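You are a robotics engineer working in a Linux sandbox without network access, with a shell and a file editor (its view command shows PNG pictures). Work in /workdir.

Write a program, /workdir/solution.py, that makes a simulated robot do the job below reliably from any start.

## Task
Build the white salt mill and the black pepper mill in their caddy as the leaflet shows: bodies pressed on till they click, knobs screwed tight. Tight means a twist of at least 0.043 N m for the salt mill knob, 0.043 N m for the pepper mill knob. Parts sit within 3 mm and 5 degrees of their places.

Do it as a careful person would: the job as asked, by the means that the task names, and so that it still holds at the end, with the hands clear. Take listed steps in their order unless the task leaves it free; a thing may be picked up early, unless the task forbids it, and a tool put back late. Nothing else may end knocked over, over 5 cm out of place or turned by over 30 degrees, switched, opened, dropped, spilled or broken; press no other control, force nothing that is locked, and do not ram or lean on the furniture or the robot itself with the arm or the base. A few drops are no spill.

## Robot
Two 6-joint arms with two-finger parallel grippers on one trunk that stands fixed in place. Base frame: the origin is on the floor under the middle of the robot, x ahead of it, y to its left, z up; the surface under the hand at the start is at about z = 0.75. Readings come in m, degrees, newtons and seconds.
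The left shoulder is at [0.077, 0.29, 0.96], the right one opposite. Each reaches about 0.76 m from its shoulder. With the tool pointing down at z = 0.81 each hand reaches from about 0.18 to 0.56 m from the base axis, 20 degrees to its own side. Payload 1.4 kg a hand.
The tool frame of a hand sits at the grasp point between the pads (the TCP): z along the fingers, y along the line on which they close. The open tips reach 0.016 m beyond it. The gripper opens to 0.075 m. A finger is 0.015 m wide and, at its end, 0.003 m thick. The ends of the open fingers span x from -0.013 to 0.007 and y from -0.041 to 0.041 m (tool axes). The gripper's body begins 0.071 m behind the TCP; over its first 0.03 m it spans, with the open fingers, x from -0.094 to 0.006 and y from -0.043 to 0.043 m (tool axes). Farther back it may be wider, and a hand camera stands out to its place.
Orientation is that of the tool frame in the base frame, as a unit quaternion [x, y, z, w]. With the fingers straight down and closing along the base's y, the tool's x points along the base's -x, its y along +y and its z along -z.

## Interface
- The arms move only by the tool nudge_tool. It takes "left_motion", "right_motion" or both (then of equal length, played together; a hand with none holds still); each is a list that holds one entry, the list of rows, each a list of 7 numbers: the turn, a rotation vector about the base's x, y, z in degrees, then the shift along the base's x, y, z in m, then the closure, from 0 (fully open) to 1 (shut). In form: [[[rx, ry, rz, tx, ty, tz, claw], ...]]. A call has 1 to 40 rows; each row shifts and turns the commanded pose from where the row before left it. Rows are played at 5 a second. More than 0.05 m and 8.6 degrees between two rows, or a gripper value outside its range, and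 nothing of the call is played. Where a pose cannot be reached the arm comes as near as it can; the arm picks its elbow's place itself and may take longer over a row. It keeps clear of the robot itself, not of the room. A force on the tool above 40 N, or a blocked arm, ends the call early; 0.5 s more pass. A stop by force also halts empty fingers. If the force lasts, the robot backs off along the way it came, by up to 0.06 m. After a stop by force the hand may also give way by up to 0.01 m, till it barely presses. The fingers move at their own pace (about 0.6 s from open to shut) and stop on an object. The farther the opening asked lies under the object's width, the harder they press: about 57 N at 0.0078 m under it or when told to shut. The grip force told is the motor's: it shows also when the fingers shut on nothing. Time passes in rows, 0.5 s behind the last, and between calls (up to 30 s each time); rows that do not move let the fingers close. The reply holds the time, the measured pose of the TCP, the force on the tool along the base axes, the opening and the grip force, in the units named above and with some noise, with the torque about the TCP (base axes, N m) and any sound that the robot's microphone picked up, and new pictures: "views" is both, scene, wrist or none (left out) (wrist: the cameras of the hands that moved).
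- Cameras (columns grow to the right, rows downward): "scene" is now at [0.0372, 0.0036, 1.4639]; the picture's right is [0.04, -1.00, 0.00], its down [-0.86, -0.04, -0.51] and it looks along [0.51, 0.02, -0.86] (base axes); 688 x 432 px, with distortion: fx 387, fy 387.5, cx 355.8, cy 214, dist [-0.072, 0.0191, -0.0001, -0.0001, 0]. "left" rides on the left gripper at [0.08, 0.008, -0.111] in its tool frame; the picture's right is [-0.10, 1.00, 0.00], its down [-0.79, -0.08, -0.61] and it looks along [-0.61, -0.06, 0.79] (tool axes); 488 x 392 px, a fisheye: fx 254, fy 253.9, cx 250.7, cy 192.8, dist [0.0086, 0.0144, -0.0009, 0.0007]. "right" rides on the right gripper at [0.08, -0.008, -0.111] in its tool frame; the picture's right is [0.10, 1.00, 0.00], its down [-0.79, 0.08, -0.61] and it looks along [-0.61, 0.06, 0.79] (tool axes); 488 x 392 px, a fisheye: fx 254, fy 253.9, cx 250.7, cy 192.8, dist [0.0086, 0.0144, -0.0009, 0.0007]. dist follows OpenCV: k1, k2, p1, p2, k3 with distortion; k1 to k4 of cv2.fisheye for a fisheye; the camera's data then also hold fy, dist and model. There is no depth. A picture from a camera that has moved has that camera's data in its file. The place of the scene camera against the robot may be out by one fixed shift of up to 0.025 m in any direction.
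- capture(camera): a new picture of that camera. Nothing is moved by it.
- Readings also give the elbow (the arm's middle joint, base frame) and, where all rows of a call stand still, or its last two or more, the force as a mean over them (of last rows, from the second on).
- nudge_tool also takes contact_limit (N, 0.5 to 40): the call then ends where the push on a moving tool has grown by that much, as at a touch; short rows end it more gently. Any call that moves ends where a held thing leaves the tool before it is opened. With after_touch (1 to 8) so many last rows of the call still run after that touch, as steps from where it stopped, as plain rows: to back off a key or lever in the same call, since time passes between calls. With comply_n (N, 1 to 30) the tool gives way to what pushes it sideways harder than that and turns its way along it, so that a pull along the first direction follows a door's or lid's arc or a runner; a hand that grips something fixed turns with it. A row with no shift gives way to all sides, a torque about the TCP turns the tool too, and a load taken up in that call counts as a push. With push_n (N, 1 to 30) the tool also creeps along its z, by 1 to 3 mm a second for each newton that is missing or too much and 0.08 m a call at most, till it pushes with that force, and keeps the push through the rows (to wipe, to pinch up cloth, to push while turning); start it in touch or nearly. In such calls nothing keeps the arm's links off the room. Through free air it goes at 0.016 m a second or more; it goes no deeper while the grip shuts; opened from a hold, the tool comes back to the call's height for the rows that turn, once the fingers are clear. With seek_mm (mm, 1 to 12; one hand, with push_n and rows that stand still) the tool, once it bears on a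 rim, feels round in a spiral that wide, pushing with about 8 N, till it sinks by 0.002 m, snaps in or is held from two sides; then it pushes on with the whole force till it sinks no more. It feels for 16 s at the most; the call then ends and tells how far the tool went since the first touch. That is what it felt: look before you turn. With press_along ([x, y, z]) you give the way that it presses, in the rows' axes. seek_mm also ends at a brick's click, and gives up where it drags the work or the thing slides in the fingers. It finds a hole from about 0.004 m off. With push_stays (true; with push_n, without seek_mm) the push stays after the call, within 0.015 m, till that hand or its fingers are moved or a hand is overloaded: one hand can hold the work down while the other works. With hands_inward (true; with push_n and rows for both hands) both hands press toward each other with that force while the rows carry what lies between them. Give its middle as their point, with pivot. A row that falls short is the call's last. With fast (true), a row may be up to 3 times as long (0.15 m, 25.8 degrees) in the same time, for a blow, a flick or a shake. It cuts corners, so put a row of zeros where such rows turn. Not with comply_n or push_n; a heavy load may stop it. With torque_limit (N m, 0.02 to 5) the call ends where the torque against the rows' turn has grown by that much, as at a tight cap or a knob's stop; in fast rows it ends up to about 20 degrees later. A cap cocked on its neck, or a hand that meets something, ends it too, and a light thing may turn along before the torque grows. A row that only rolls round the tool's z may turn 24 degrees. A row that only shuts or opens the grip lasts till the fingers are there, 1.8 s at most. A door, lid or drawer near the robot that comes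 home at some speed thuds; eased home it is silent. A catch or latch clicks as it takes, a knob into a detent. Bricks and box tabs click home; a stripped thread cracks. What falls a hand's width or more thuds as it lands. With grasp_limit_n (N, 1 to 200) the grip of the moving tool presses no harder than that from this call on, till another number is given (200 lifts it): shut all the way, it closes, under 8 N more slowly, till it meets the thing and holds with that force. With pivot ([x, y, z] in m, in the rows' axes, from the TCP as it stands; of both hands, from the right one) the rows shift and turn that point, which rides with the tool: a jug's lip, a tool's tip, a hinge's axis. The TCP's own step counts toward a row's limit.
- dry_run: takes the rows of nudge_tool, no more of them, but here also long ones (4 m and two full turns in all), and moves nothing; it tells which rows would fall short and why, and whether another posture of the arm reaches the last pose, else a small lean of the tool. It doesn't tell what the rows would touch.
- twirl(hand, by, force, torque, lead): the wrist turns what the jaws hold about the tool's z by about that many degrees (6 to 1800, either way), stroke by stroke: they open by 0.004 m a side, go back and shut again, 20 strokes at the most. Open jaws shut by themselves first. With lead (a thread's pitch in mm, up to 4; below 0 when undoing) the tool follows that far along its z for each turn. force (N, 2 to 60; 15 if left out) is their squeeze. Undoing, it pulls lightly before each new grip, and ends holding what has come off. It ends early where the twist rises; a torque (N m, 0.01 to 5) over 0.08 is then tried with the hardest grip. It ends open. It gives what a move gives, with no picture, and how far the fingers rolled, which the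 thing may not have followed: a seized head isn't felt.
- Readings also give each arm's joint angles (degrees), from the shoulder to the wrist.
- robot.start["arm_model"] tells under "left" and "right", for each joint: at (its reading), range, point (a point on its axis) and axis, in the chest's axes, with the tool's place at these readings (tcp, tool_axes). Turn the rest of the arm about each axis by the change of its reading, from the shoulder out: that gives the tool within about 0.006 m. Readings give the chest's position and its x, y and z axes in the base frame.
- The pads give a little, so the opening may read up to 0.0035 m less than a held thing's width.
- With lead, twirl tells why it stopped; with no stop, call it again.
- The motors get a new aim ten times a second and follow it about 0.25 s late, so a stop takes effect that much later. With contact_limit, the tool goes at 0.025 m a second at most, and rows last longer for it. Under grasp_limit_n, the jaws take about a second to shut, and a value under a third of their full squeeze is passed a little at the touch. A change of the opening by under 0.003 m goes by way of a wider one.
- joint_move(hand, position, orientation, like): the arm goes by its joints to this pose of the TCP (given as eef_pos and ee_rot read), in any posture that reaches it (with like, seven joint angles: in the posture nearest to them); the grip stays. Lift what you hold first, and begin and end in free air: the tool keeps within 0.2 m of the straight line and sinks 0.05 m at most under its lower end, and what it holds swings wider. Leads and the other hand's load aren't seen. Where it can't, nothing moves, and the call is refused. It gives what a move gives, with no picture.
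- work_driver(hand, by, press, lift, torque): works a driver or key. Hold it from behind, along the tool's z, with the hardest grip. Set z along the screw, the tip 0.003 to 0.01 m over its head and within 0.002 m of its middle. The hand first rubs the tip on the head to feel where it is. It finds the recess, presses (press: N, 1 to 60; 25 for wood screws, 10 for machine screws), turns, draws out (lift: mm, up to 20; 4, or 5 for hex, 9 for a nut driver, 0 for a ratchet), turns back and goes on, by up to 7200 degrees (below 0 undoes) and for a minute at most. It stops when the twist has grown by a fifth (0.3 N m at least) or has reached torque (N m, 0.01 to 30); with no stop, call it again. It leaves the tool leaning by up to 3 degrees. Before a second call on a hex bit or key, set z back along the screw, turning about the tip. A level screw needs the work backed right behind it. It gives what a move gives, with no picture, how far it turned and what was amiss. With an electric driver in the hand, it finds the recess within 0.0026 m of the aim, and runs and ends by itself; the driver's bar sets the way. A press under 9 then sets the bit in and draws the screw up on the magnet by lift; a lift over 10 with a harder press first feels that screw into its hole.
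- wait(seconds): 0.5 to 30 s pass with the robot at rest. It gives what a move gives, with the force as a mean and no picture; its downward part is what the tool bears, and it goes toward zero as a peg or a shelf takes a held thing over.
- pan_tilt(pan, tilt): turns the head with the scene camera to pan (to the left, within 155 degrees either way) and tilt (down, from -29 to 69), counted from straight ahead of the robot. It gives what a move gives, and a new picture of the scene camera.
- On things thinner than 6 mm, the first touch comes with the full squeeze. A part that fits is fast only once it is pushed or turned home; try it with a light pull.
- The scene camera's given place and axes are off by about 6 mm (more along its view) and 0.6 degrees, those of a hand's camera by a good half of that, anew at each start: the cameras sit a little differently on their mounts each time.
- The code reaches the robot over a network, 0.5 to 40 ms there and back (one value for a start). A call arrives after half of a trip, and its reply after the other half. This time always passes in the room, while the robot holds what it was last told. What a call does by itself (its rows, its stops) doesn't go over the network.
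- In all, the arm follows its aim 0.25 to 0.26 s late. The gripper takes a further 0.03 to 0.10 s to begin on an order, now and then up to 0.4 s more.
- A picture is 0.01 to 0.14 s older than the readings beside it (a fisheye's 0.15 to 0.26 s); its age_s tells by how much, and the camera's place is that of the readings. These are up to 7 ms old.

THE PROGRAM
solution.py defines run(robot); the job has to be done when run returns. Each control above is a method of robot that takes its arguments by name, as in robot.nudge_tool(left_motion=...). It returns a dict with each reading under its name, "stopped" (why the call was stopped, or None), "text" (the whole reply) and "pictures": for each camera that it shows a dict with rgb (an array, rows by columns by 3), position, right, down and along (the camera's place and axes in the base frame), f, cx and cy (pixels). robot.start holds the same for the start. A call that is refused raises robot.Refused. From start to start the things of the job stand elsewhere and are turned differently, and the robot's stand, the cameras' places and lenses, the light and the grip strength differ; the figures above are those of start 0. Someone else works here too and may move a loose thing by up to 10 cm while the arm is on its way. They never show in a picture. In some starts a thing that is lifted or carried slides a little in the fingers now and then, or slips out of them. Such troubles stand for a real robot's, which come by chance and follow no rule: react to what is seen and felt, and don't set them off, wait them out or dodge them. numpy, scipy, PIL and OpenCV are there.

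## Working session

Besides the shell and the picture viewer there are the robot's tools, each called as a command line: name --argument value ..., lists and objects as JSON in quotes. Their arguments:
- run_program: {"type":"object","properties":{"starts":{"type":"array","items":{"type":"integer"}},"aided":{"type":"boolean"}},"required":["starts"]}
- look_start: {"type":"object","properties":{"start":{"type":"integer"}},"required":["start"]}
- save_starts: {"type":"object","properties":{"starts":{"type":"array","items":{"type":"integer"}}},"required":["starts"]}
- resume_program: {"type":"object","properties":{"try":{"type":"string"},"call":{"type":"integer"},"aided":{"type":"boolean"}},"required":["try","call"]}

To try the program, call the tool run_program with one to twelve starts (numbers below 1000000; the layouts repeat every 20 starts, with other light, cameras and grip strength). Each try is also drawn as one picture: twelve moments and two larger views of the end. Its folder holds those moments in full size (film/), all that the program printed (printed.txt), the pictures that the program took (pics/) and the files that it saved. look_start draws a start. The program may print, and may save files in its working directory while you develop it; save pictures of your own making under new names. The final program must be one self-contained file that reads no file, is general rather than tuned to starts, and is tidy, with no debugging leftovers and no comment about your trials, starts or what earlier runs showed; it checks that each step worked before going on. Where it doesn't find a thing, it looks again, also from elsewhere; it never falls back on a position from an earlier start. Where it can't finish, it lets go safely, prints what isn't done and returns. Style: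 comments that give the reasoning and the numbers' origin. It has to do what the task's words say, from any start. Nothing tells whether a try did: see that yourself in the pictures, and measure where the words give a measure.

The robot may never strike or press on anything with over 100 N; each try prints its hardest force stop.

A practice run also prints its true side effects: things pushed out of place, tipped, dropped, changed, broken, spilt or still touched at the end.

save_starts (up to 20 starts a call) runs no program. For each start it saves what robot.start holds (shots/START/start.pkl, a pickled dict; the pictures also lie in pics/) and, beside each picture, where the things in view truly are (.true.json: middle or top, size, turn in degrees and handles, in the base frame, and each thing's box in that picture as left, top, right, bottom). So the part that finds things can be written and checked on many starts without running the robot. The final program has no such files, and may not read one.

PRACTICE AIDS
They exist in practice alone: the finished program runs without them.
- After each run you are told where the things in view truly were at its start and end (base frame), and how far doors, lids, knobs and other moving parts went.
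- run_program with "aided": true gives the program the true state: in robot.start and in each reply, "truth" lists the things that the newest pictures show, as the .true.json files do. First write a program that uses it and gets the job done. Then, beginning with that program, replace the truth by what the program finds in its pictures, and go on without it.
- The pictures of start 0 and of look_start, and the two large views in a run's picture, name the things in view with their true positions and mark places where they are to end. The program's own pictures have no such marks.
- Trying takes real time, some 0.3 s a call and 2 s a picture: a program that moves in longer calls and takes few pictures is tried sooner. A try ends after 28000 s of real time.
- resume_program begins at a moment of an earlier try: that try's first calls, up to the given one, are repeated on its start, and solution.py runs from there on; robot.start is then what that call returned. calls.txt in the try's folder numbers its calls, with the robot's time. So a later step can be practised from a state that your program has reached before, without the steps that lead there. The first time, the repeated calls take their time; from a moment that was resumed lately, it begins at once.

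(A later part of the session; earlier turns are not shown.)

```bash
cd /workdir && cat src/p7_plan.py src/p8_hands.py
```

```text
# ---------------------------------------------------------------- keeping clear

REST = np.array([0.2, 0.33, 1.0])  # the left hand's resting place, out of the head's view


class Room:
    """A height map of all that stands on the table, swollen by several margins."""

    MARGINS = np.array([0, 4, 8, 14, 22, 32]) * MM

    def __init__(self, clutter, things, pieces=()):
        # A thin rod counts as thicker, so that it can't slip between the hand's points.
        pieces, tops = [*pieces, *(X for thing in things for X in thing.pieces(0.006))], np.zeros_like(clutter)
        for X in sorted(pieces, key=lambda X: X[:, 2].max()):
            fill(tops, cell(X), X[:, 2].max())
        self.levels = np.dstack([cv2.dilate(np.maximum(tops, clutter), disc(round(m / CELL))) for m in self.MARGINS])

    def clearance(self, X):
        """The least gap of each set of points (the last axis but one) to any thing."""
        cells = cell(X)
        above = (X[..., 2:].astype(np.float32) - self.levels[cells[..., 0], cells[..., 1]]).min(axis=-2)
        return np.minimum(above, self.MARGINS).max(axis=-1)


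def robot_gap(arm, X):
    """The gap of sets of points to the trunk and to the other hand at its resting place."""
    x, y = X[..., 0], X[..., 1] * arm.side
    return np.minimum(np.hypot(x, y) - 0.13, np.hypot(x - REST[0] + 0.02, y + REST[1]) - 0.12).min(axis=-1)


def link_cloud(points):
    """Points under the wrist and the forearm, which are about 0.09 m thick."""
    middles = np.vstack([np.linspace(points[2], points[3], 6), points[4:5]])
    return (middles[:, None] + 0.045 * np.vstack([OUTWARD[::16] * 0.8 - UP * 0.6, -UP])).reshape(-1, 3)


def route(arm, goal, room, insist=False):
    """Postures from here to the goal posture, by way of one or two raised ones, spaced by how
    near they pass to anything. If no way is clear: None, or with insist the clearest one."""
    cloud = hand_cloud(round(max(arm.opening, 0.075 * (1 - arm.closure)), 3))
    if arm.held:
        cloud = np.vstack([cloud, placed(arm.held.shape.cloud, *arm.held.local())])

    def survey(postures):
        chains = [arm.chain(q) for q in postures]
        X = np.array([np.vstack([placed(cloud, p, R), link_cloud(points)]) for p, R, points, _ in chains])
        return X, np.min([room.clearance(X), robot_gap(arm, X), X[..., 2].min(axis=1) - TABLE], axis=0)

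    def leg(a, b):
        span = np.abs(b - a) @ [0.5, 0.45, 0.35, 0.25, 0.18, 0.12]
        gaps = survey(np.linspace(a, b, int(span / 0.025) + 2))[1]
        return span * (1 + 12 * np.mean((1 - gaps / 0.032) ** 2)) + 100 * (gaps.min() < least)

    def raised(q):
        """Postures above q with the same pitch of the hand, as far as the wrist allows."""
        tucks = np.array([(25, -25), (5, -5), (0, -25), (-15, 20)]) * DEG
        choices = [q[1:3] + share * (tuck - q[1:3]) for tuck in tucks for share in (0.3, 0.6, 1)]
        choices += [q[1:3] + np.array(step) * DEG for step in ((-7, 0), (-15, 0), (-8, -12), (-18, -18), (-28, 0))]
        out = np.array([[q[0], a, b, min(q[1:4].sum() - a - b, -9 * DEG), *q[4:]] for a, b in choices])
        return [q, *out[arm.leeway(out) > 2 * DEG]]

    start = arm.posture()
    least = min(0.008, survey([start, goal])[1].min() - MM)
    ups, downs = ([(leg(end, q), q) for q in raised(end)] for end in (start, goal))
    ways = sorted((c + d + np.abs(b - a) @ [0.5, 0.45, 0.35, 0.25, 0.18, 0.12], i, j)
                  for i, (c, a) in enumerate(ups) for j, (d, b) in enumerate(downs))
    best, corners = np.inf if insist else 100, None
    for bound, i, j in ways:
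        if bound >= best:
            break
        cost = ups[i][0] + downs[j][0] + leg(ups[i][1], downs[j][1])
        if cost < best:
            best, corners = 0.95 * cost, [start, ups[i][1], downs[j][1], goal]
    if corners is None:
        return None
    # The arm trails its rows and so cuts corners by about half a row: rows are short where it
    # is tight, and toward the end, so that the arm comes to rest without swinging.
    fine = np.vstack([np.linspace(a, b, int(np.abs(b - a).max() / DEG) + 2) for a, b in zip(corners, corners[1:])])
    X, gaps = survey(fine)
    steps = np.linalg.norm(np.diff(X[:, :len(cloud)], axis=0), axis=2).max(axis=1)
    to_go = np.cumsum(steps[::-1])[::-1]
    pace = np.minimum(np.clip(1.5 * gaps[1:], 0.012, 0.05), 0.012 + 0.5 * to_go)
    clock = np.r_[0, np.cumsum(np.maximum(steps / pace, np.abs(np.diff(fine, axis=0)).max(axis=1) / (7 * DEG)) + 1e-9)]
    ticks = np.linspace(0, clock[-1], int(clock[-1]) + 2)[1:]
    return np.stack([np.interp(ticks, clock, joint) for joint in fine.T], axis=1)


# ---------------------------------------------------------------- choosing a grip

YAWS = np.arange(48) * 7.5 * DEG
SPINS = np.array([rz(a) for a in YAWS])
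LEANS = np.arange(-35, 61, 5) * DEG
PAD = np.array([0, 0, 0.008])  # the middle of the pads' square ends, in the tool frame


def grip_on(kind, lean, deeper=0.0):
    """A part's pose in the tool frame when the fingers lean so to its axis, with their lowest
    corner at the part's grip height."""
    height = PARTS[kind].grip - deeper + 0.0065 * np.cos(lean) + 0.0068 * abs(np.sin(lean))
    axes = attitude(0, lean).T
    return PAD - height * axes[:, 2], axes


def tool_at(grip, p, R):
    """The tool's pose that gives a gripped part this pose (or these poses)."""
    axes = R @ grip[1].T
    return p - axes @ grip[0], axes


class Stand:
    """A place where the hand takes or leaves a part: its lower end is at p, and it goes
    straight through the given heights over p. The whole hand must keep off the room; what the
    part sits on or slides over (own) only concerns the hand's body."""

    def __init__(self, p, rises, opening, room, own=None):
        self.p, self.rises, self.room, self.own = p, np.array(rises), room, own
        self.cloud = hand_cloud(min(opening, 0.075))

    def costs(self, arm, grip, reserve=0.0):
        """How awkward each turn of the hand is; infinite where the hand can't reach or hasn't
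        room. A plan keeps a reserve, as the grip never comes out quite as planned."""
        places, axes = tool_at(grip, self.p, SPINS)
        places = places + UP * self.rises[:, None, None]
        postures = arm.posture_for(places, np.broadcast_to(axes, (*places.shape, 3)))
        spare = arm.leeway(postures).min(axis=0)
        costs, k = np.full(len(axes), np.inf), np.nonzero(spare > 1.5 * DEG * reserve)[0]
        if len(k):
            X = placed(self.cloud, places[:, k], axes[k])
            body = X[0][:, self.cloud[:, 2] < -0.06]
            gap = np.min([*self.room.clearance(X), robot_gap(arm, body), body[..., 2].min(axis=-1) - TABLE - 0.004], axis=0)
            if self.own:
                gap = np.minimum(gap, 2 * self.own.clearance(body))
            cost = (2 * np.maximum(1 - spare[k] / (12 * DEG), 0) ** 2 + 3 * np.maximum(1 - gap / 0.022, 0) ** 2
                    + 0.12 * postures[0, k, 5] ** 2)
            costs[k] = np.where(gap > 0.0015 + 0.002 * reserve, cost, np.inf)
        return costs

    def table(self, arms, kind, leans=LEANS):
        """The costs for each arm, lean and turn."""
        return np.array([[self.costs(arm, grip_on(kind, lean), 1.0) for lean in leans] for arm in arms])


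def best_grip(pick, put):
    """From two tables: the least cost of one grip for both places, and its arm, lean and
    turn at the first place, as indices. A steep hand is stiffer and sees the fit from above."""
    costs = pick.min(axis=2) + put.min(axis=2) + 0.3 * (LEANS / (40 * DEG)) ** 2
    k = np.unravel_index(costs.argmin(), costs.shape)
    return costs[k], *k, pick[k].argmin()


def over_span(table, count):
    """The cost of turning from each turn through the next count steps clockwise."""
    return np.max([np.roll(table, k, axis=-1) for k in range(count + 1)], axis=0)


def widest_stroke(table):
    """The lean, first turn and number of steps of the widest easy stroke in one arm's table."""
    for count in range(24, 1, -1):
        costs = over_span(table, count) + 0.3 * (LEANS[:, None] / (40 * DEG)) ** 2
        lean, first = np.unravel_index(costs.argmin(), costs.shape)
        if costs[lean, first] < 1.2 + 6 / count:
            return lean, first, count
    return 0, 0, 0


# ---------------------------------------------------------------- moving, taking and leaving

# Where the left hand looks from, well above all parts: place, and the hand's turn from the arm's
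# direction and its lean in degrees. The first four postures differ enough to gauge the arm.
LOOKOUTS = [((0.40, 0.15, 0.98), 0, 10), ((0.38, 0.08, 0.95), 50, 0), ((0.50, 0.20, 0.95), -30, 25),
            ((0.34, 0.35, 0.97), 5, 0), ((0.50, 0.33, 0.95), -70, 20), ((0.32, 0.05, 0.96), 0, 0),
            ((0.52, 0.22, 0.96), 20, 20), ((0.42, 0.25, 0.95), 60, 5), ((0.28, 0.25, 0.95), -20, -12)]


class Hands(World):
    whim = 0.0  # how far a step departs from its best plan; it grows with each setback

    def room(self, without=(), pieces=()):
        things = [t for t in self.known() if t not in without and not isinstance(t.parent, Arm)]
        return Room(self.clutter, things, [*pieces, *(X for arm in self.arms if arm.steadying for X in arm.berth(0.012))])

    def look(self, arm, rows=(), free=True):
        """Play rows, come to rest, and learn from the hand's picture."""
        self.play(arm, [*rows, *arm.still(2)], views="wrist")
        if free and arm.lag() > 1.2 * DEG:
            self.play(arm, arm.still(4), views="wrist")
        if free and rows:
            arm.learn_trail()
        return self.see(arm)

    def way_to(self, arm, p, R):
        """Rows that bring the hand through free air to a pose."""
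        if not self.other(arm).steadying:
            self.rest(self.other(arm))
        goal = arm.posture_for(p, R)
        path = route(arm, goal, self.room()) if arm.leeway(goal) > -3 * DEG else None
        if path is None:
            raise Setback(f"no clear way for the {arm.name} hand")
        arm.resting = False
        return arm.rows(path)

    def rest(self, arm):
        if not arm.resting:
            self.play(arm, arm.rows(route(arm, arm.posture_for(REST * [1, arm.side, 1], DOWN), self.room(), insist=True)))
            arm.resting = True

    def rise(self, arm, by):
        p, R = arm.pose()
        return self.look(arm, arm.rows(arm.line(p + UP * by, R, step=0.011)))

    def look_round(self, lookouts, wanted=()):
        """Look over the table with both hands, or only till the wanted things are found."""
        for arm in sorted(self.arms, key=lambda arm: arm.resting):
            for place, heading, lean in lookouts:
                if wanted and all(t.known() for t in wanted):
                    return
                p = np.array(place) * [1, arm.side, 1]
                x, y, _ = p - shoulder(arm.side)
                R = attitude(np.arctan2(y, x) + heading * arm.side * DEG, lean * DEG)
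                if not arm.held and route(arm, arm.posture_for(p, R), self.room()) is not None:
                    self.check(self.look(arm, self.way_to(arm, p, R)), always=True)

    def check(self, fits, always=False):
        """Where a loose thing's outline doesn't fit in the last picture, look for it anew."""
        doubtful = [t for t, fit in fits.items() if t.parent is None and fit < 0.35]
        if doubtful or always:
            self.audit(Chart(self.view), doubtful)

    def steer(self, arm, goal, point, limits, tries=4, slant=UP):
        """Correct the tool's pose toward goal() till the miss at a point of the tool frame is
        within limits, or as small as it gets; returns that miss. A miss along slant counts as
        one in height only."""
        weights = np.diag(1 / limits)
        weights[:2, 2] = -slant[:2] / limits[:2]
        for left in range(tries, -1, -1):
            (p, R), (origin, axes) = goal(), arm.pose()
            miss = np.r_[origin - p + (axes - R) @ point, turn_vector(axes @ R.T)]
            posture = arm.trimmed(p, R, point, weights) if left and np.linalg.norm(weights @ miss) > 1.3 else None
            if posture is None:
                return miss
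            self.play(arm, arm.rows([posture]) + arm.still(1))

    def surround(self, arm, thing, grip, spin, opening):
        """Bring the open fingers down round a part, with the hand turned by spin. On the way
        check that it, and all that might be in the way, still stands where it stood."""
        def goal(rise=0.0):
            return tool_at(grip, thing.pose()[0] + UP * rise, spin)

        def go(rows):
            self.check(self.look(arm, rows))
            if thing.parent is None and self.fits.get(thing, 1) < 0.25 - 0.1 * self.whim:
                thing.found = False
            if any(not t.known() or np.linalg.norm(t.pose()[0] - p) > 0.02 for t, p in places.items()):
                raise Setback(f"something near the {thing.name} has been moved")

        places = {t: t.pose()[0] for t in self.known() if np.linalg.norm((t.pose()[0] - thing.pose()[0])[:2]) < 0.2}
        if not self.other(arm).steadying:
            self.rest(self.other(arm))
        arm.open_to(opening)
        go(self.way_to(arm, *goal(0.045)))
        # A thing that has only just been found again is looked at once more from above.
        if np.linalg.norm((goal()[0] - arm.pose()[0])[:2]) > 0.007:
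            go(arm.rows(arm.line(*goal(0.04))))
        go(arm.rows(arm.line(*goal(0.005), step=0.013)))
        if np.linalg.norm(self.steer(arm, goal, PAD, spread(0.9, 2), 3)[:3]) > 0.007:
            raise Setback(f"the hand doesn't get to the {thing.name}")

    def shut(self, arm, thing, force):
        rows = arm.ease()
        arm.open_to(0)
        for _ in range(4):
            self.play(arm, rows + arm.still(2), grasp_limit_n=force)
            if self.reply[arm.name + "_grasp_force"] > 0.5 * force:
                break
            rows = []
        # The pads give, so the opening reads up to 3.5 mm under the width.
        if abs(arm.opening - PARTS[thing.kind].width + 0.001) > 0.0035:
            raise Setback(f"the fingers didn't close on the {thing.name}")

    def take(self, arm, thing, grip, spin):
        """Grip a part and lift it a little."""
        part = PARTS[thing.kind]
        self.surround(arm, thing, grip, spin, part.width + 0.022)
        self.shut(arm, thing, part.force)
        # The fingers centre the part and square it to their faces.
        (p, R), (origin, axes) = thing.pose(), arm.pose()
        p, R = (p - origin) @ axes, axes.T @ R
        height = (PAD - p) @ R[:, 2]
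        middle = (p + height * R[:, 2]) * [1, 0, 1]
        R = turn_onto(R[:, 2], unit(R[:, 2] * [1, 0, 1])) @ R
        thing.attach(arm, middle - height * R[:, 2], R, spread(np.array([1.0, 0.4, 0.8]), np.array([0.5, 1.0, 0.3])))
        arm.held = thing
        self.rise(arm, 0.035)

    def upright(self, arm, p):
        """The tool pose that holds the part in the hand upright on p."""
        return tool_at(arm.grip(), p, rz(self.heading))

    def carry(self, arm, stand, costs):
        """Bring the held part to the top of a stand, with the hand turned the least awkward way."""
        if np.isinf(costs.min()):
            raise Setback(f"the {arm.held.name} can't be put down as it is held")
        self.heading = YAWS[costs.argmin()]
        self.look(arm, self.way_to(arm, *self.upright(arm, stand.p + UP * stand.rises.max())))

    def lower(self, arm, p, touch=False):
        """Bring the held part straight to p; slowly where it may touch something."""
        path = arm.line(*self.upright(arm, p), step=0.003 if touch else 0.011)
        return self.look(arm, arm.rows(path), free=not touch)

    def press(self, arm, force):
        """Push the held part down where it stands."""
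        posture, point = arm.posture(), arm.held.local()[0]
        self.play(arm, arm.rows([posture] * 4, force * np.array([0.4, 0.8, 1, 1]), point))

    def let_go(self, arm, gap=0.012):
        rows = arm.ease() + arm.still(1)
        arm.open_to(arm.opening + gap)
        arm.held = None
        self.play(arm, rows + arm.still(2))

    def table_stand(self, thing, p, room=None):
        return Stand(p, (0, 0.02, 0.045), PARTS[thing.kind].width + 0.022, room or self.room([thing]))

    def free_stands(self, thing):
        """Free places on the table for a part, the handiest for both hands first."""
        room = self.room([thing])
        places = np.array([(x, y, TABLE) for x in np.arange(0.27, 0.56, 0.035) for y in np.arange(-0.28, 0.29, 0.035)])
        places = places[room.clearance(places[:, None] + OUTWARD[::8] * 0.03 + UP * 0.003) >= 0.022]
        places = sorted(places, key=lambda p: np.hypot(p[0] - 0.36, p[1] - 0.2 * thing.pose()[0][1]))
        return [self.table_stand(thing, p, room) for p in places[:16]]

    def put_down(self, arm, stands):
        """Set the held part down at the easiest of some stands."""
        thing = arm.held
        if not stands:
            raise Setback(f"no free place for the {thing.name}")
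        stand, costs = min(((stand, stand.costs(arm, arm.grip())) for stand in stands), key=lambda pair: pair[1].min())
        self.carry(arm, stand, costs)
        self.lower(arm, stand.p + UP * 0.006)
        self.lower(arm, stand.p - UP * 0.002, touch=True)
        thing.attach(None, [*thing.pose()[0][:2], stand.p[2]], np.eye(3), spread(np.array([1.5, 1.5, 0]), 0))
        self.let_go(arm, 0.02)
        self.rise(arm, 0.045)

    def withdraw(self):
        """From wherever a step broke off: hands straight up and to rest, keeping what they carry."""
        for arm in sorted(self.arms, key=lambda arm: arm.steadying):
            if not arm.resting:
                if not arm.held:
                    self.let_go(arm, 0.018)
                arm.steadying = False
                # A finished mill stands 0.156 m high.
                lowest = arm.held.pose()[0][2] if arm.held else arm.pose()[0][2] - 0.016
                if lowest < TABLE + 0.165:
                    self.rise(arm, TABLE + 0.175 - lowest)
                self.rest(arm)
        if self.adrift:
            for arm in self.arms:
                # A move to a given pose makes the robot's aim known again.
                self.call("joint_move", hand=arm.name, position=arm.aim[0].round(4).tolist(),
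                          orientation=Rotation.from_matrix(arm.aim[1]).as_quat().tolist())
            self.adrift = False
```

```bash
cd /workdir && cat src/p9_job.py
```

```text
# ---------------------------------------------------------------- the job

PITCH = 0.8 * MM
# A knob goes 4.8 mm, or six turns, down its thread. It takes up to one turn more to find the
# thread, and the head turns along with it by a tenth.
TURNS = 7.6
# The task asks for 0.043 N m. The measured twist scatters by 0.013, so it has to show this, twice.
TIGHT = 0.08


class Job(Hands):
    def __init__(self, robot):
        super().__init__(robot)
        self.ready = False
        self.turned, self.tight = dict.fromkeys(MILLS, 0.0), set()

    # ------------------------------------------------ places

    def well(self, mill):
        return np.r_[self.caddy.shape.wells[MILLS.index(mill)], self.caddy.shape.floor]

    def axis(self, mill, height=0.0):
        """The point of a mill's axis this high over its foot's lower end."""
        foot = self.part(mill, "foot")
        return (foot.pose()[0] if foot.home else placed(self.well(mill)[None], *self.caddy.pose())[0]) + UP * height

    def tip(self, mill, height):
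        """The point this high on the upright through the shaft's tip."""
        p, R = self.part(mill, "shaft").pose()
        return p + R[:, 2] * SHAPES["shaft"].height + UP * (height - TIP)

    def height(self, thing):
        return thing.pose()[0][2] - self.axis(thing.mill)[2]

    def mill_stand(self, thing, rises, opening, pieces=()):
        own = [t for t in self.parts if t.mill == thing.mill and t.home] + [self.caddy]
        return Stand(self.axis(thing.mill), rises, opening, self.room([thing, *own], pieces), Room(self.clutter, own))

    def vary(self, costs):
        """After a setback the costs are shaken, so that the step is tried another way."""
        return costs + self.whim * self.rng.random(costs.shape[:-1] + (1,)) + self.whim * self.rng.random(len(YAWS))

    def seek(self, *things):
        """Make sure that it is known where things are."""
        if not all(t.known() for t in things):
            self.withdraw()
            self.overview()
            self.look_round(LOOKOUTS[::-1], things)
        for thing in things:
            if not thing.known():
                raise Setback(f"the {thing.name} is nowhere to be seen")

    # ------------------------------------------------ bringing a part to its mill

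    def fetch(self, thing, put):
        """Take a part with a grip that also suits its mill, whose costs are put; returns the arm.
        Where that is awkward, the part is first set down at a place that is handier."""
        def picks():
            return self.vary(self.table_stand(thing, thing.pose()[0]).table(self.arms, thing.kind))

        def take(plan):
            cost, hand, lean, first = plan
            if np.isinf(cost):
                raise Setback(f"no grip brings the {thing.name} to its mill")
            self.take(self.arms[hand], thing, grip_on(thing.kind, LEANS[lean]), SPINS[first])
            return self.arms[hand]

        pick = picks()
        direct = best_grip(pick, put)
        if direct[0] > 3 + 2 * self.whim and thing.kind != "shaft":
            ways = [(stand, stand.table(self.arms, thing.kind)) for stand in self.free_stands(thing)]
            costs = [best_grip(pick, table)[0] + best_grip(table, put)[0] + 1.5 for _, table in ways]
            if min(costs, default=np.inf) < direct[0]:
                stand, table = ways[np.argmin(costs)]
                self.put_down(take(best_grip(pick, table)), [stand])
                direct = best_grip(picks(), put)
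        return take(direct)

    def fit(self, thing):
        arm, part = next((arm for arm in self.arms if arm.held is thing), None), PARTS[thing.kind]
        if arm and thing.kind != "shaft":
            # A try has failed, so it is gripped anew. A shaft wouldn't stand.
            self.put_down(arm, self.free_stands(thing))
        self.seek(self.caddy, thing)
        stand = self.mill_stand(thing, np.linspace(part.seat, part.high, 4), part.width + 0.012)
        # A head must be free to turn by 72 degrees, to find the shaft's square.
        span = 10 * (thing.kind == "head")
        if not (arm and arm.held):
            arm = self.fetch(thing, over_span(self.vary(stand.table(self.arms, thing.kind)), span))
        costs = self.vary(stand.costs(arm, arm.grip()))
        self.carry(arm, stand, np.minimum(over_span(costs, span), over_span(costs, span // 2) + 5))
        place = self.caddy.pose()[0]
        self.check({self.caddy: self.fits.get(self.caddy, 1)})
        if not self.caddy.found or np.linalg.norm(self.caddy.pose()[0] - place) > 0.005:
            raise Setback("the caddy has been moved")
        getattr(self, "fit_" + thing.kind)(arm, thing.mill)

    # ------------------------------------------------ fitting

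    def aim(self, arm, place, across=0.5, short=0.0):
        """Bring the held part onto the shoulder's arc through place(), so far short of it."""
        point = arm.held.local()[0]
        slant = arm.arc(point) / arm.arc(point)[2]
        limits = spread(np.array([across, across, 1.8]), np.array([1.2, 1.2, 3]))
        self.steer(arm, lambda: self.upright(arm, place() + short * slant), point, limits, slant=slant)

    def nod(self, arm, height):
        """Bring the held part to a height by the shoulder alone. Joints that move together
        break loose at different moments, which throws the part aside; one joint can't."""
        way = height - self.height(arm.held)
        angles = np.linspace(0, way / arm.arc(arm.held.local()[0])[2], int(abs(way) / 0.003) + 2)[1:]
        self.look(arm, arm.rows(arm.posture() + np.outer(angles, np.eye(6)[1])), free=False)

    def feel(self, arm, centre, radius):
        """Slide the held part once round a circle under a push of 2 N. The soft wrist lets it
        trail by a few millimetres, so it truly goes round a smaller circle."""
        places = centre + radius * np.vstack([OUTWARD[0] / 2, OUTWARD[::12], OUTWARD[4], OUTWARD[16] / 2, 0 * UP])
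        rows = arm.rows([arm.posture_for(*self.upright(arm, p)) for p in places], 2.0, arm.held.local()[0])
        self.stir(arm.held.mill, 2)
        self.look(arm, rows, free=False)

    def enter(self, arm, line, mouth, inside, radii=(2.5, 4, 5.5)):
        """Line the held part up over a narrow mouth at this height on line(mill, height), and
        lower it till it is under the height inside. If it lands on the rim it feels round by radii
        (mm); then it is lifted and tried again, also nearer and farther, as the camera judges
        distance least well."""
        thing = arm.held
        self.lower(arm, line(thing.mill, mouth + 0.008))
        for aside in np.array([0, 0, 1.5, -1.5, 0, 3, -3]) * MM:
            def place():
                return line(thing.mill, mouth) + aside * unit((thing.pose()[0] - arm.camera.pose()[0]) * [1, 1, 0])

            self.aim(arm, place, short=0.0045)
            self.nod(arm, min(mouth - 0.0065, inside - 0.0035))
            for radius in (*radii, None):
                if self.height(thing) < inside:
                    return
                if radius:
                    self.feel(arm, place(), radius * MM)
            self.stir(thing.mill)
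            self.nod(arm, mouth + 0.009)
        raise Setback(f"the {thing.name} doesn't go in")

    def stir(self, mill, strength=1):
        """A touch may shift the caddy on the table and a mill in its well, and tilt a bare shaft."""
        foot, shaft = self.part(mill, "foot"), self.part(mill, "shaft")
        self.belief.loosen(self.caddy.block, strength * spread(np.array([0.3, 0.3, 0]), np.array([0, 0, 0.3])))
        if foot.home:
            self.belief.fade(foot.block, 0.8, spread(np.array([0.9, 0.9, 0.3]), 0))
        if shaft.home and not self.part(mill, "head").home:
            self.belief.fade(shaft.block, 0.85, spread(0.3, np.array([0.6, 0.6, 0])))

    def leave(self, arm, play, rise, gap=0.012):
        """Let go of a part on its seat, where it has this much play (mm), and draw the hand up."""
        thing, seat = arm.held, PARTS[arm.held.kind].seat
        if thing.kind == "foot":
            thing.attach(self.caddy, self.well(thing.mill), np.eye(3), spread(np.array([play, play, 0.3]), 0))
        else:
            if thing.kind == "knob":
                seat = np.clip(self.height(thing), seat + 0.003, seat + 0.0055)
            thing.attach(self.part(thing.mill, "foot"), UP * seat, np.eye(3), spread(np.array([play, play, 0.4]), 0))
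        thing.home = True
        self.stir(thing.mill)
        self.let_go(arm, gap)
        self.rise(arm, rise)

    # ------------------------------------------------ the leaflet's steps
    # Heights are over the foot's lower end: the well's rim is at 7.4 mm, the foot's socket at 14.6,
    # its rim at 19.6, the ring's top at 30 and the body's top at 100.

    def fit_foot(self, arm, mill):
        self.enter(arm, self.axis, 0.0074, 0.0052)
        self.leave(arm, 0.9, 0.04)

    def fit_shaft(self, arm, mill):
        self.enter(arm, self.axis, 0.0146, 0.011)
        self.lower(arm, self.axis(mill, 0.003), touch=True)
        self.leave(arm, 0.3, 0.085, 0.022)

    def fit_ring(self, arm, mill):
        self.aim(arm, lambda: self.tip(mill, TIP + 0.01), 1.5)
        self.lower(arm, self.axis(mill, 0.085))
        self.lower(arm, self.axis(mill, 0.045))
        self.enter(arm, self.axis, 0.0196, 0.0175)
        self.leave(arm, 0.5, 0.13)

    def fit_spring(self, arm, mill):
        self.enter(arm, self.tip, TIP, TIP - 0.003, radii=())
        for height in (0.11, 0.07, 0.033):
            self.lower(arm, self.axis(mill, height))
        self.leave(arm, 1.2, 0.12)

    def fit_body(self, arm, mill):
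        self.aim(arm, lambda: self.tip(mill, TIP + 0.01), 1.5)
        self.lower(arm, self.axis(mill, 0.085))
        self.heard = ""
        self.enter(arm, self.axis, 0.03, 0.0255, radii=(4, 6, 8))
        self.lower(arm, self.axis(mill, 0.012), touch=True)
        for force in (4, 9, 15, 0):
            if "snap" in self.heard or "click" in self.heard:
                return self.leave(arm, 0.2, 0.065)
            self.press(arm, force)
        raise Setback(f"the {mill} body didn't click")

    def fit_head(self, arm, mill):
        head, first = arm.held, self.heading
        self.enter(arm, self.tip, TIP, TIP - 0.0035, radii=())
        # Its square hole meets the shaft's square at 120 mm, and takes it within 13 degrees either
        # way. It is lifted before each turn, or it would drag the shaft round.
        for angle in (0, 18, 36, 54, 72, 63, 45, 27, 9):
            if angle:
                self.lower(arm, self.tip(mill, 0.127))
                self.heading = first - angle * DEG
                self.play(arm, arm.rows(arm.line(*self.upright(arm, self.tip(mill, 0.126)))))
                self.aim(arm, lambda: self.tip(mill, 0.124), 0.8)
            self.lower(arm, self.tip(mill, 0.114), touch=True)
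            if self.height(head) < 0.118:
                break
        else:
            raise Setback(f"the {mill} head doesn't go over the shaft's square")
        self.enter(arm, self.axis, 0.1, 0.099)
        self.press(arm, 2)
        self.leave(arm, 0.5, 0.055)

    def fit_knob(self, arm, mill):
        self.enter(arm, self.tip, TIP, TIP - 0.0035)
        self.press(arm, 2)
        self.leave(arm, 0.5, 0.04)

    # ------------------------------------------------ screwing

    def knob_costs(self, mill, arms, pieces=()):
        stand = self.mill_stand(self.part(mill, "knob"), PARTS["knob"].seat + np.array([0, 0.02, 0.05]), 0.03, pieces)
        return stand.table(arms, "knob")

    def start_strokes(self, arm, knob, stroke):
        lean, first, count = stroke
        if not count:
            raise Setback(f"no room to turn the {knob.name}")
        # The head's dome falls away round the knob, which leaves room to grip under its taper.
        self.grip, self.headings = grip_on("knob", LEANS[lean], 0.0015), YAWS[first] - YAWS[:count + 1]
        self.surround(arm, knob, self.grip, SPINS[first], 0.03)

    def swing(self, arm, knob, headings, push=0.0):
        """Rows that swing the hand round the knob's axis."""
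        path = np.array([arm.posture_for(*tool_at(self.grip, knob.pose()[0], rz(a))) for a in headings])
        if arm.leeway(path).min() < -5 * DEG:
            raise Setback(f"the hand can't swing round the {knob.name}")
        return arm.rows(path, push, self.grip[0])

    def swing_back(self, arm, knob):
        self.stir(knob.mill)
        self.belief.loosen(knob.block, spread(np.array([0.1, 0.1, 0.15]), 0))
        self.look(arm, self.swing(arm, knob, self.headings[-2::-1]))
        self.steer(arm, lambda: tool_at(self.grip, knob.pose()[0], rz(self.headings[0])), PAD, spread(1.0, 3), 3)

    def run_down(self, mill):
        """Turn the knob down its thread with one hand. A push of 2 N makes the thread take, and
        brakes the head on the body."""
        knob = self.part(mill, "knob")
        self.seek(knob)
        strokes = [widest_stroke(table) for table in self.knob_costs(mill, self.arms)]
        arm, stroke = max(zip(self.arms, strokes),
                          key=lambda pair: pair[1][2] * (1 + self.whim * self.rng.random()) - 4 * pair[0].resting)
        self.start_strokes(arm, knob, stroke)
        sweep = (self.headings[0] - self.headings[-1]) / (2 * np.pi)
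        while True:
            self.shut(arm, knob, 12)
            self.play(arm, self.swing(arm, knob, self.headings[1:], 2.0))
            self.let_go(arm, 0.01)
            self.turned[mill] += sweep
            knob.p[2] = max(knob.p[2] - 0.9 * PITCH * sweep, PARTS["knob"].seat)
            if self.turned[mill] >= TURNS:
                return self.rise(arm, 0.05)
            self.swing_back(arm, knob)

    def plan_tightening(self, mill):
        """The best pair: one hand lying nearly level round the head, the other turning the knob."""
        head, leans, plans = self.part(mill, "head"), np.array([80, 90]) * DEG, []
        margin = 0.018 * (1 + self.whim * (self.rng.random() - 0.35))
        stand = self.mill_stand(head, PARTS["head"].seat + np.array([0, 0.02, 0.05]), 0.07)
        for holder, table in zip(self.arms, self.vary(stand.table(self.arms, "head", leans))):
            # It is least in the way when it points at the other arm's shoulder.
            way = shoulder(-holder.side) - head.pose()[0]
            for costs, lean in zip(table + 0.5 * wrap(YAWS - np.arctan2(way[1], way[0])) ** 2, leans):
                if np.isfinite(costs.min()):
                    grip, spin = grip_on("head", lean), SPINS[costs.argmin()]
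                    pieces = holder.berth(margin, holder.posture_for(*tool_at(grip, head.pose()[0], spin)))
                    stroke = widest_stroke(self.knob_costs(mill, [self.other(holder)], pieces)[0])
                    merit = min(stroke[2], 10) - 2 * costs.min() - abs(LEANS[stroke[0]]) / (20 * DEG) - 50 * (not stroke[2])
                    plans.append((merit, holder, grip, spin, stroke))
        if not plans:
            raise Setback(f"no hand can hold the {head.name}")
        return max(plans, key=lambda plan: plan[0])[1:]

    def twist(self, arm, knob):
        """Swing the hand clockwise; returns the torque about the knob's axis against it."""
        self.play(arm, self.swing(arm, knob, self.headings[1:]) + arm.still(2))
        torques = [arm.moment[2]]
        # One reading scatters by 0.022 N m.
        for _ in range(5):
            self.play(arm, arm.still(1))
            torques.append(arm.moment[2])
        return np.mean(torques)

    def tighten(self, mill):
        """Hold the head and turn the knob till the fingers slip round it. At a grip of 15 N they do
        at about 0.12 N m, so they can't strip the thread; if they slip too soon, they grip harder.
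        The arm's own friction is measured first, with open fingers."""
        head, knob = self.part(mill, "head"), self.part(mill, "knob")
        self.seek(knob)
        holder, grip, spin, stroke = self.plan_tightening(mill)
        arm = self.other(holder)
        self.surround(holder, head, grip, spin, 0.07)
        self.shut(holder, head, 25)
        holder.steadying = True
        self.stir(mill)
        self.start_strokes(arm, knob, stroke)
        idle, torques, force = self.twist(arm, knob), [0.0], 15
        if abs(idle) > 0.1:
            raise Setback("the hands are in each other's way")
        while min(torques[-2:]) < TIGHT:
            turns = len(torques) * (self.headings[0] - self.headings[-1]) / (2 * np.pi)
            if turns > 3.5:
                raise Setback(f"the {knob.name} doesn't get tight")
            if torques[-1] < TIGHT and (min(torques[-2:]) > 0.025 or turns > 2):
                force = min(force + 4, 31)
            self.swing_back(arm, knob)
            self.shut(arm, knob, force)
            torques.append(self.twist(arm, knob) - idle)
            self.let_go(arm, 0.01)
        self.rise(arm, 0.05)
        self.rest(arm)
        holder.steadying = False
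        self.let_go(holder, 0.025)
        self.rise(holder, 0.05)
        if self.height(knob) > PARTS["knob"].seat + 0.0025:
            raise Setback(f"the {knob.name} isn't down on the head")
        self.tight.add(mill)
        self.report(f"The {knob.name} took a twist of {np.mean(torques[-2:]):.2f} N m.")

    # ------------------------------------------------ the whole job

    def prepare(self):
        """Find the things, and learn from them how the arms and cameras truly sit."""
        for arm in self.arms:
            self.rest(arm)
        self.overview()
        self.look_round(LOOKOUTS[:4])
        self.look_round(LOOKOUTS[4:], self.things)
        self.ready = True

    def left_to_do(self):
        """The steps that aren't done, in the leaflet's order: name, method and its arguments."""
        return ([("look over the table", self.prepare)] * (not self.ready)
                + [(f"fit the {t.name}", self.fit, t) for t in self.parts if not t.home]
                + [(f"screw down the {mill} knob", self.run_down, mill) for mill in MILLS if self.turned[mill] < TURNS]
                + [(f"tighten the {mill} knob", self.tighten, mill) for mill in MILLS if mill not in self.tight])

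    def report(self, text):
        print(text)

    def build(self):
        """Do the steps, each with up to six tries; returns why it gave up, if it did."""
        setbacks, why = Counter(), None
        while steps := self.left_to_do():
            name, step, *arguments = steps[0]
            try:
                if why and self.ready:
                    self.withdraw()
                    self.overview()
                why, self.whim = None, min(0.5 * setbacks[name], 1.5)
                step(*arguments)
            except TROUBLES as setback:
                why, setbacks[name] = setback, setbacks[name] + 1
                self.report(f"Trying to {name}: {why}.")
                if setbacks[name] == 6:
                    return why

    def finish(self):
        """Put down what is still in a hand, a shaft in its holder, and take the hands clear."""
        self.withdraw()
        for arm in self.arms:
            if arm.held and arm.held.kind == "shaft":
                socket = placed(SOCKETS, *self.holder.pose())[MILLS.index(arm.held.mill)]
                self.put_down(arm, [self.table_stand(arm.held, socket)])
            elif arm.held:
                self.put_down(arm, self.free_stands(arm.held))
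            self.rest(arm)


def run(robot):
    job = Job(robot)
    job.build()
    for _ in range(3):
        try:
            job.finish()
            break
        except TROUBLES as setback:
            print(f"Clearing the hands: {setback}.")
    left = [name for name, *_ in job.left_to_do()]
    print("Not done: " + "; ".join(left) + "." if left else "Both mills are built, and their knobs are tight.")
```

```bash
cd /workdir && cat dev/lab.py dev/exp15.py; cat dev/slide2.py; cat dev/ent.py; cat dev/seg.sh; ls runs | tail -30
```

```text
import pickle, time, base64, zlib, traceback
np.set_printoptions(precision=1,suppress=True,linewidth=200)
def _reg():
    import types,sys
    m=types.ModuleType(__name__);m.__dict__.update(globals());sys.modules[__name__]=m
_out=open('log.txt','w')
def say(*a): print(*a,file=_out,flush=True)
def _traced(name):
    def f(s,*a,**k):
        say('%s(%s) [%d t%.0f]'%(name,' '.join(getattr(x,'name',x) for x in a if isinstance(x,(str,Thing,Arm))),s.calls,s.reply['time']));t=time.process_time()
        r=getattr(super(Lab,s),name)(*a,**k)
        if name in('fit','tighten','run_down'): say(' done',name,'cpu %.0f'%(time.process_time()-t));s.mark(name)
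        return r
    return f
class Lab(Job):
    def __init__(s,robot):
        _reg();super().__init__(robot);s.log=[robot.start];s.calls=0;s.truth={};s.shots=[];s.scenes=[];s.springs=None;s.note(robot.start)
    def __getstate__(s): return {k:v for k,v in s.__dict__.items() if k not in('robot','log','view','reply','shots','scenes')}
    for _n in('fit','tighten','run_down','fetch','put_down','seek','feel','overview','take','carry','enter','leave','withdraw','rest','let_go','press','nod'): locals()[_n]=_traced(_n)
    def call(s,tool,**a):
        try: r=super().call(tool,**a)
        except Setback as e: say('REFUSED',tool,e);raise
        s.calls+=1;s.log.append(dict(r,tool=tool,args=a,pictures=None));s.note(r)
        extra=[l for l in r['text'].split('\n') if l and not l.startswith(('left_','right_','time','chest','head pan','left joints','right joints','pictures'))]
        if r['stopped'] or extra: say('   >>',s.calls,r['stopped'],extra)
        if 'scene' in r.get('pictures',{}): s.scenes.append(dict(call=s.calls,reply=r,pieces=[a.pieces() for a in s.arms]))
        return r
    def note(s,r):
        for t in r.get('truth',[]):
            n=t['name']
            if n=='mill spring':
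                sp=[u for u in s.things if u.kind=='spring' and u.known()]
                if len(sp)<2: continue
                n=min(sp,key=lambda u:np.linalg.norm(u.pose()[0]-t['centre'])).name
            elif n.split()[0] in('salt','pepper'): n=n.split()[0]+' '+n.split()[-1]
            elif n in('mill caddy','shaft holder'): n=n.split()[-1]
            else: continue
            old=s.truth.get(n);s.truth[n]=dict(t,call=s.calls)
            th=next((u for u in s.things if u.name==n),None)
            if old and th and not isinstance(th.parent,Arm) and (np.linalg.norm(np.subtract(old['centre'],t['centre']))>.004 or abs(old['tilt']-t['tilt'])>4):
                say('   MOVED',n,old['call'],s.calls,np.array(old['centre'])*1000,np.array(t['centre'])*1000,'tilt',old['tilt'],t['tilt'])
    def mark(s,name):
        say('MARK',name,s.calls,s.reply['time']);pickle.dump(s,open(f'state_{s.calls}.pkl','wb'))
    def report(s,e):
        if 'took a twist' in e: say(e);print(e);return
        say('SETBACK',s.calls,e);print('SETBACK',s.calls,str(e)[:150])
        import sys
        if not isinstance(sys.exc_info()[1],Setback): say(traceback.format_exc());print('BUG')
    def pin(s,view,thing,p,R):
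        super().pin(view,thing,p,R);say('  found',thing.name,p*1000)
    def audit(s,chart,things):
        super().audit(chart,things);say('  audit',[t.name for t in things],'missing',[t.name for t in s.things if not t.known()])
    def follow_slide(s,view,thing):
        p=thing.p;q,R=thing.local();super().follow_slide(view,thing)
        if p is not thing.p: say('  SLIDE',thing.name,(thing.p-q)*1000,turn_vector(thing.R@R.T)/DEG)
    def twist(s,arm,knob):
        r=super().twist(arm,knob);say('  twist %.3f'%r,'M',arm.moment*100,'F',arm.force,'g%.1f'%s.reply[arm.name+'_grasp_force'],'holder M',s.other(arm).moment*100);return r
    def save(s):
        for sh in s.shots: sh['free']=cv2.imencode('.png',sh['free'])[1];sh['pic']=dict(sh['pic'],rgb=None)
        pickle.dump(s.log,open('log.pkl','wb'));pickle.dump(s.shots,open('shots.pkl','wb'));pickle.dump(s.scenes,open('scenes.pkl','wb'))
    watch=None
    def surround(s,arm,thing,grip,spin,opening):
        s.watch=thing;say('surround',arm.name,thing.name,'lean %.0f yaw %.0f'%(-np.arctan2(grip[1][0,2],-grip[1][2,2])/DEG,np.arctan2(spin[1,0],spin[0,0])/DEG),'[%d]'%s.calls);return super().surround(arm,thing,grip,spin,opening)
    def see(s,a):
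        p0,R0=a.pose();t0=time.process_time();sup=super().see(a);p1,R1=a.pose();t=a.held or s.watch
        say(' look',s.calls,a.name[0],(p1-p0)*1000,turn_vector(R1@R0.T)/DEG,'lag%.1f w%.1f cpu%.1f'%(a.lag()/DEG,a.opening*1000,time.process_time()-t0),' '.join('%s%s:%d'%((u.mill or '')[:1],u.kind[:2],v*100) for u,v in sup.items() if v<.4 or u is t),s.tell(t) if t else '')
        s.shots.append(dict(call=s.calls,hand=a.name,pic=s.reply['pictures'][a.name],cam=a.camera.pose(),tool=a.pose(),opening=a.opening,things={t.name:t.pose() for t in s.things if t.known()},truth=dict(s.truth),free=s.view.free,held=a.held and a.held.name,sup={u.name:v for u,v in sup.items()}))
        return sup
    def err(s,t):
        p,R=t.pose();return (p+R[:,2]*t.shape.height/2-s.truth[t.name]['centre'])*1000
    def tell(s,t):
        if t.name not in s.truth or not t.known(): return ''
        u=s.truth[t.name];R=t.pose()[1];out='| %s'%t.name
        if u['call']!=s.calls: return out+' OLD'
        out+=' err %s tilt %d/%.1f'%(s.err(t),u['tilt'],np.arccos(min(1,R[2,2]))/DEG)
        if isinstance(t.parent,Arm):
            p,A=t.parent.pose();out+=' inhand %s'%((u['centre']-p)@A*1000)
        f=s.truth.get(t.mill+' foot')
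        if t.kind!='foot' and s.part(t.mill,'foot').home and np.hypot(*np.subtract(u['centre'],f['centre'])[:2])<.02:
            out+=' rel %s'%((np.subtract(u['centre'],f['centre'])-UP*(t.shape.height-.019)/2)*1000)
        return out
    def steer(s,*a,**k):
        c=s.calls;m=super().steer(*a,**k);say('  steer',s.calls-c,m[:3]*1000,m[3:]/DEG);return m
    def yaws(s,mill): return ' '.join('%s %d%s z%.0f t%d'%(k,s.truth[mill+' '+k]['yaw'],'' if s.truth[mill+' '+k]['call']==s.calls else '?',s.truth[mill+' '+k]['centre'][2]*1000,s.truth[mill+' '+k]['tilt']) for k in('knob','shaft','head','body','foot'))
    def swing_back(s,arm,knob):
        super().swing_back(arm,knob);say('  yaws',s.yaws(knob.mill))
    def start_strokes(s,arm,knob,stroke):
        say('strokes',arm.name,'lean %.0f first %.0f sweep %.0f'%(LEANS[stroke[0]]/DEG,stroke[1]*7.5,stroke[2]*7.5));super().start_strokes(arm,knob,stroke)
def load(robot,blob):
    _reg();s=pickle.loads(zlib.decompress(base64.b64decode(blob)));s.robot=robot;s.reply=robot.start;s.log=[];s.shots=[];s.scenes=[]
    for t in s.things: t.shape=SHAPES[t.kind]
    return s

_run=run
def run(robot):
    global Job
    box=[]
    def make(r): box.append(Exp(r));return box[0]
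    Job=make
    try: _run(robot)
    except Exception as e: say(traceback.format_exc());print('FAILED',box[0].calls,repr(e)[:200])
    finally:
        box[0].save();say('END',box[0].calls,box[0].reply['time'])
class Exp(Lab): pass

class Exp(Lab):
    n=0
    def report(s,e):
        super().report(e);s.n+="Trying" in e
        if s.n>10: raise RuntimeError('too many setbacks')
    def call(s,tool,**a):
        if s.reply['time']>2100: raise RuntimeError('too long')
        return super().call(tool,**a)
exec(open('/workdir/dev/lib.py').read())
class W(World):
    def __init__(s): s.belief=Belief();s.rng=np.random.default_rng(0)
def setup(sh):
    w=W();tool=Frame(w.belief,None,*sh['tool']);cam=Frame(w.belief,None,*sh['cam'])
    v=View(sh['pic'],cam);v.free=sh['free'];n=sh['held'];t=Thing(w.belief,n.split()[1],n.split()[0])
    p,R=sh['things'][n];o,A=sh['tool'];t.attach(tool,(p-o)@A,A.T@R,spread(.15,.1));return w,v,t
def trial(w,v,t):
    f0=w.take_in(v,[t]).get(t,0);x=w.belief.x.copy();P=w.belief.P.copy()
    w.belief.loosen(t.block,spread(np.array([3,.3,3]),np.array([.3,3,.3])))
    f1=w.take_in(v,[t]).get(t,0);d=(w.belief.x-x)[t.block]
    return f0,f1,d
if __name__=='__main__':
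  for run in sys.argv[1:]:
    S=Shots(run);last=None
    for c,sh in S.items():
        if not sh['held'] or sh['held'] not in sh['things']: continue
        s=sh['sup'].get(sh['held'],1)
        if s>.66: continue
        w,v,t=setup(S.full(c));t0=time.time();f0,f1,d=trial(w,v,t)
        if f1>f0+.06:
            u=sh['truth'].get(sh['held']);R=t.pose()[1]
            print(run,c,sh['held'],'sup %.2f %.2f -> %.2f'%(s,f0,f1),d[[0,2]]*1000,'%.1f'%(d[4]/DEG),'tilt true',u and u['tilt'],'was %.1f now %.1f'%(np.arccos(sh['things'][sh['held']][1][2,2])/DEG,np.arccos(R[2,2])/DEG),'cpu %.2f'%(time.time()-t0),flush=True)
# for each enter(): believed and true place of the held part relative to its target, after each look
exec(open('/workdir/dev/lib.py').read())
import re
np.set_printoptions(precision=1)
def rel(sh):
    n=sh['held'];mill,kind=n.split();T=sh['truth'];B=sh['things']
    p,R=B[n];u=T[n];h=SHAPES[kind].height
    if kind=='foot':
        w=np.r_[SHAPES['caddy'].wells[MILLS.index(mill)],SHAPES['caddy'].floor]
        b=B['caddy'][0]+B['caddy'][1]@w;c=T['caddy'];t=np.r_[c['centre'][:2],.75]+rz(c['yaw']*DEG)@w
    else: b=B[mill+' foot'][0];t=np.array(T[mill+' foot']['centre'])-UP*.0095
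    return (p-b)*1000,(u['centre']-R[:,2]*h/2-t)*1000,u['tilt'],u['call']==sh['call']
if __name__=='__main__':
  run,kind=sys.argv[1:3]
  for f in sorted(glob.glob(f'/workdir/runs/{run}*/log.txt')):
    S=Shots(f.split('/')[-2]);op=None;out='';ent=False
    for l in open(f):
        if l.startswith(('enter(','nod(','feel(','press(')): op=l[0];ent=True
        if l.startswith(('leave','SETBACK')):
            if out: print(f.split('start')[1][:3],out,'X' if l[0]=='S' else '')
            out='';ent=False
        if ent and l.startswith(' look'):
            sh=S[int(l.split()[1])]
            if sh['held'] and sh['held'].endswith(kind) and len(out)<int(sys.argv[3]):
                b,t,tilt,new=rel(sh)
                if not out: out=sh['held'][0]+str(sh['call'])
                if op!='e' or '-e' in sys.argv: out+=' %s(%.0f,%.0f,%.1f|%.0f,%.0f,%.1f t%d)'%(op,*b,*t,tilt)
#!/bin/bash
# seg.sh RUN from to
python3 - "$@" <<'P'
import sys,re,glob
f=glob.glob(f'/workdir/runs/{sys.argv[1]}*/log.txt')[0];a,b=int(sys.argv[2]),int(sys.argv[3]);c=0
for l in open(f):
    m=re.match(r' look (\d+)|.*\[(\d+)( t\d+)?\]$|   >> (\d+)',l.rstrip())
    if m: c=int(m[1] or m[2] or m[4])
    if a<=c<=b and not l.startswith(('rest(','seek(','MARK')): print(re.sub(r' +',' ',re.sub(r' cpu[\d.]+','',l.rstrip())).replace('[ ','[').replace(' ]',']')[:170])
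P
022_start115
022_start116
022_start117
022_start118
022_start119
023_start100
024_start128
024_start129
024_start130
024_start131
024_start132
024_start133
024_start134
024_start135
024_start136
024_start137
024_start138
024_start139
025_start140
025_start141
025_start142
025_start143
025_start144
025_start145
025_start146
025_start147
025_start149
025_start153
025_start155
025_start156
```

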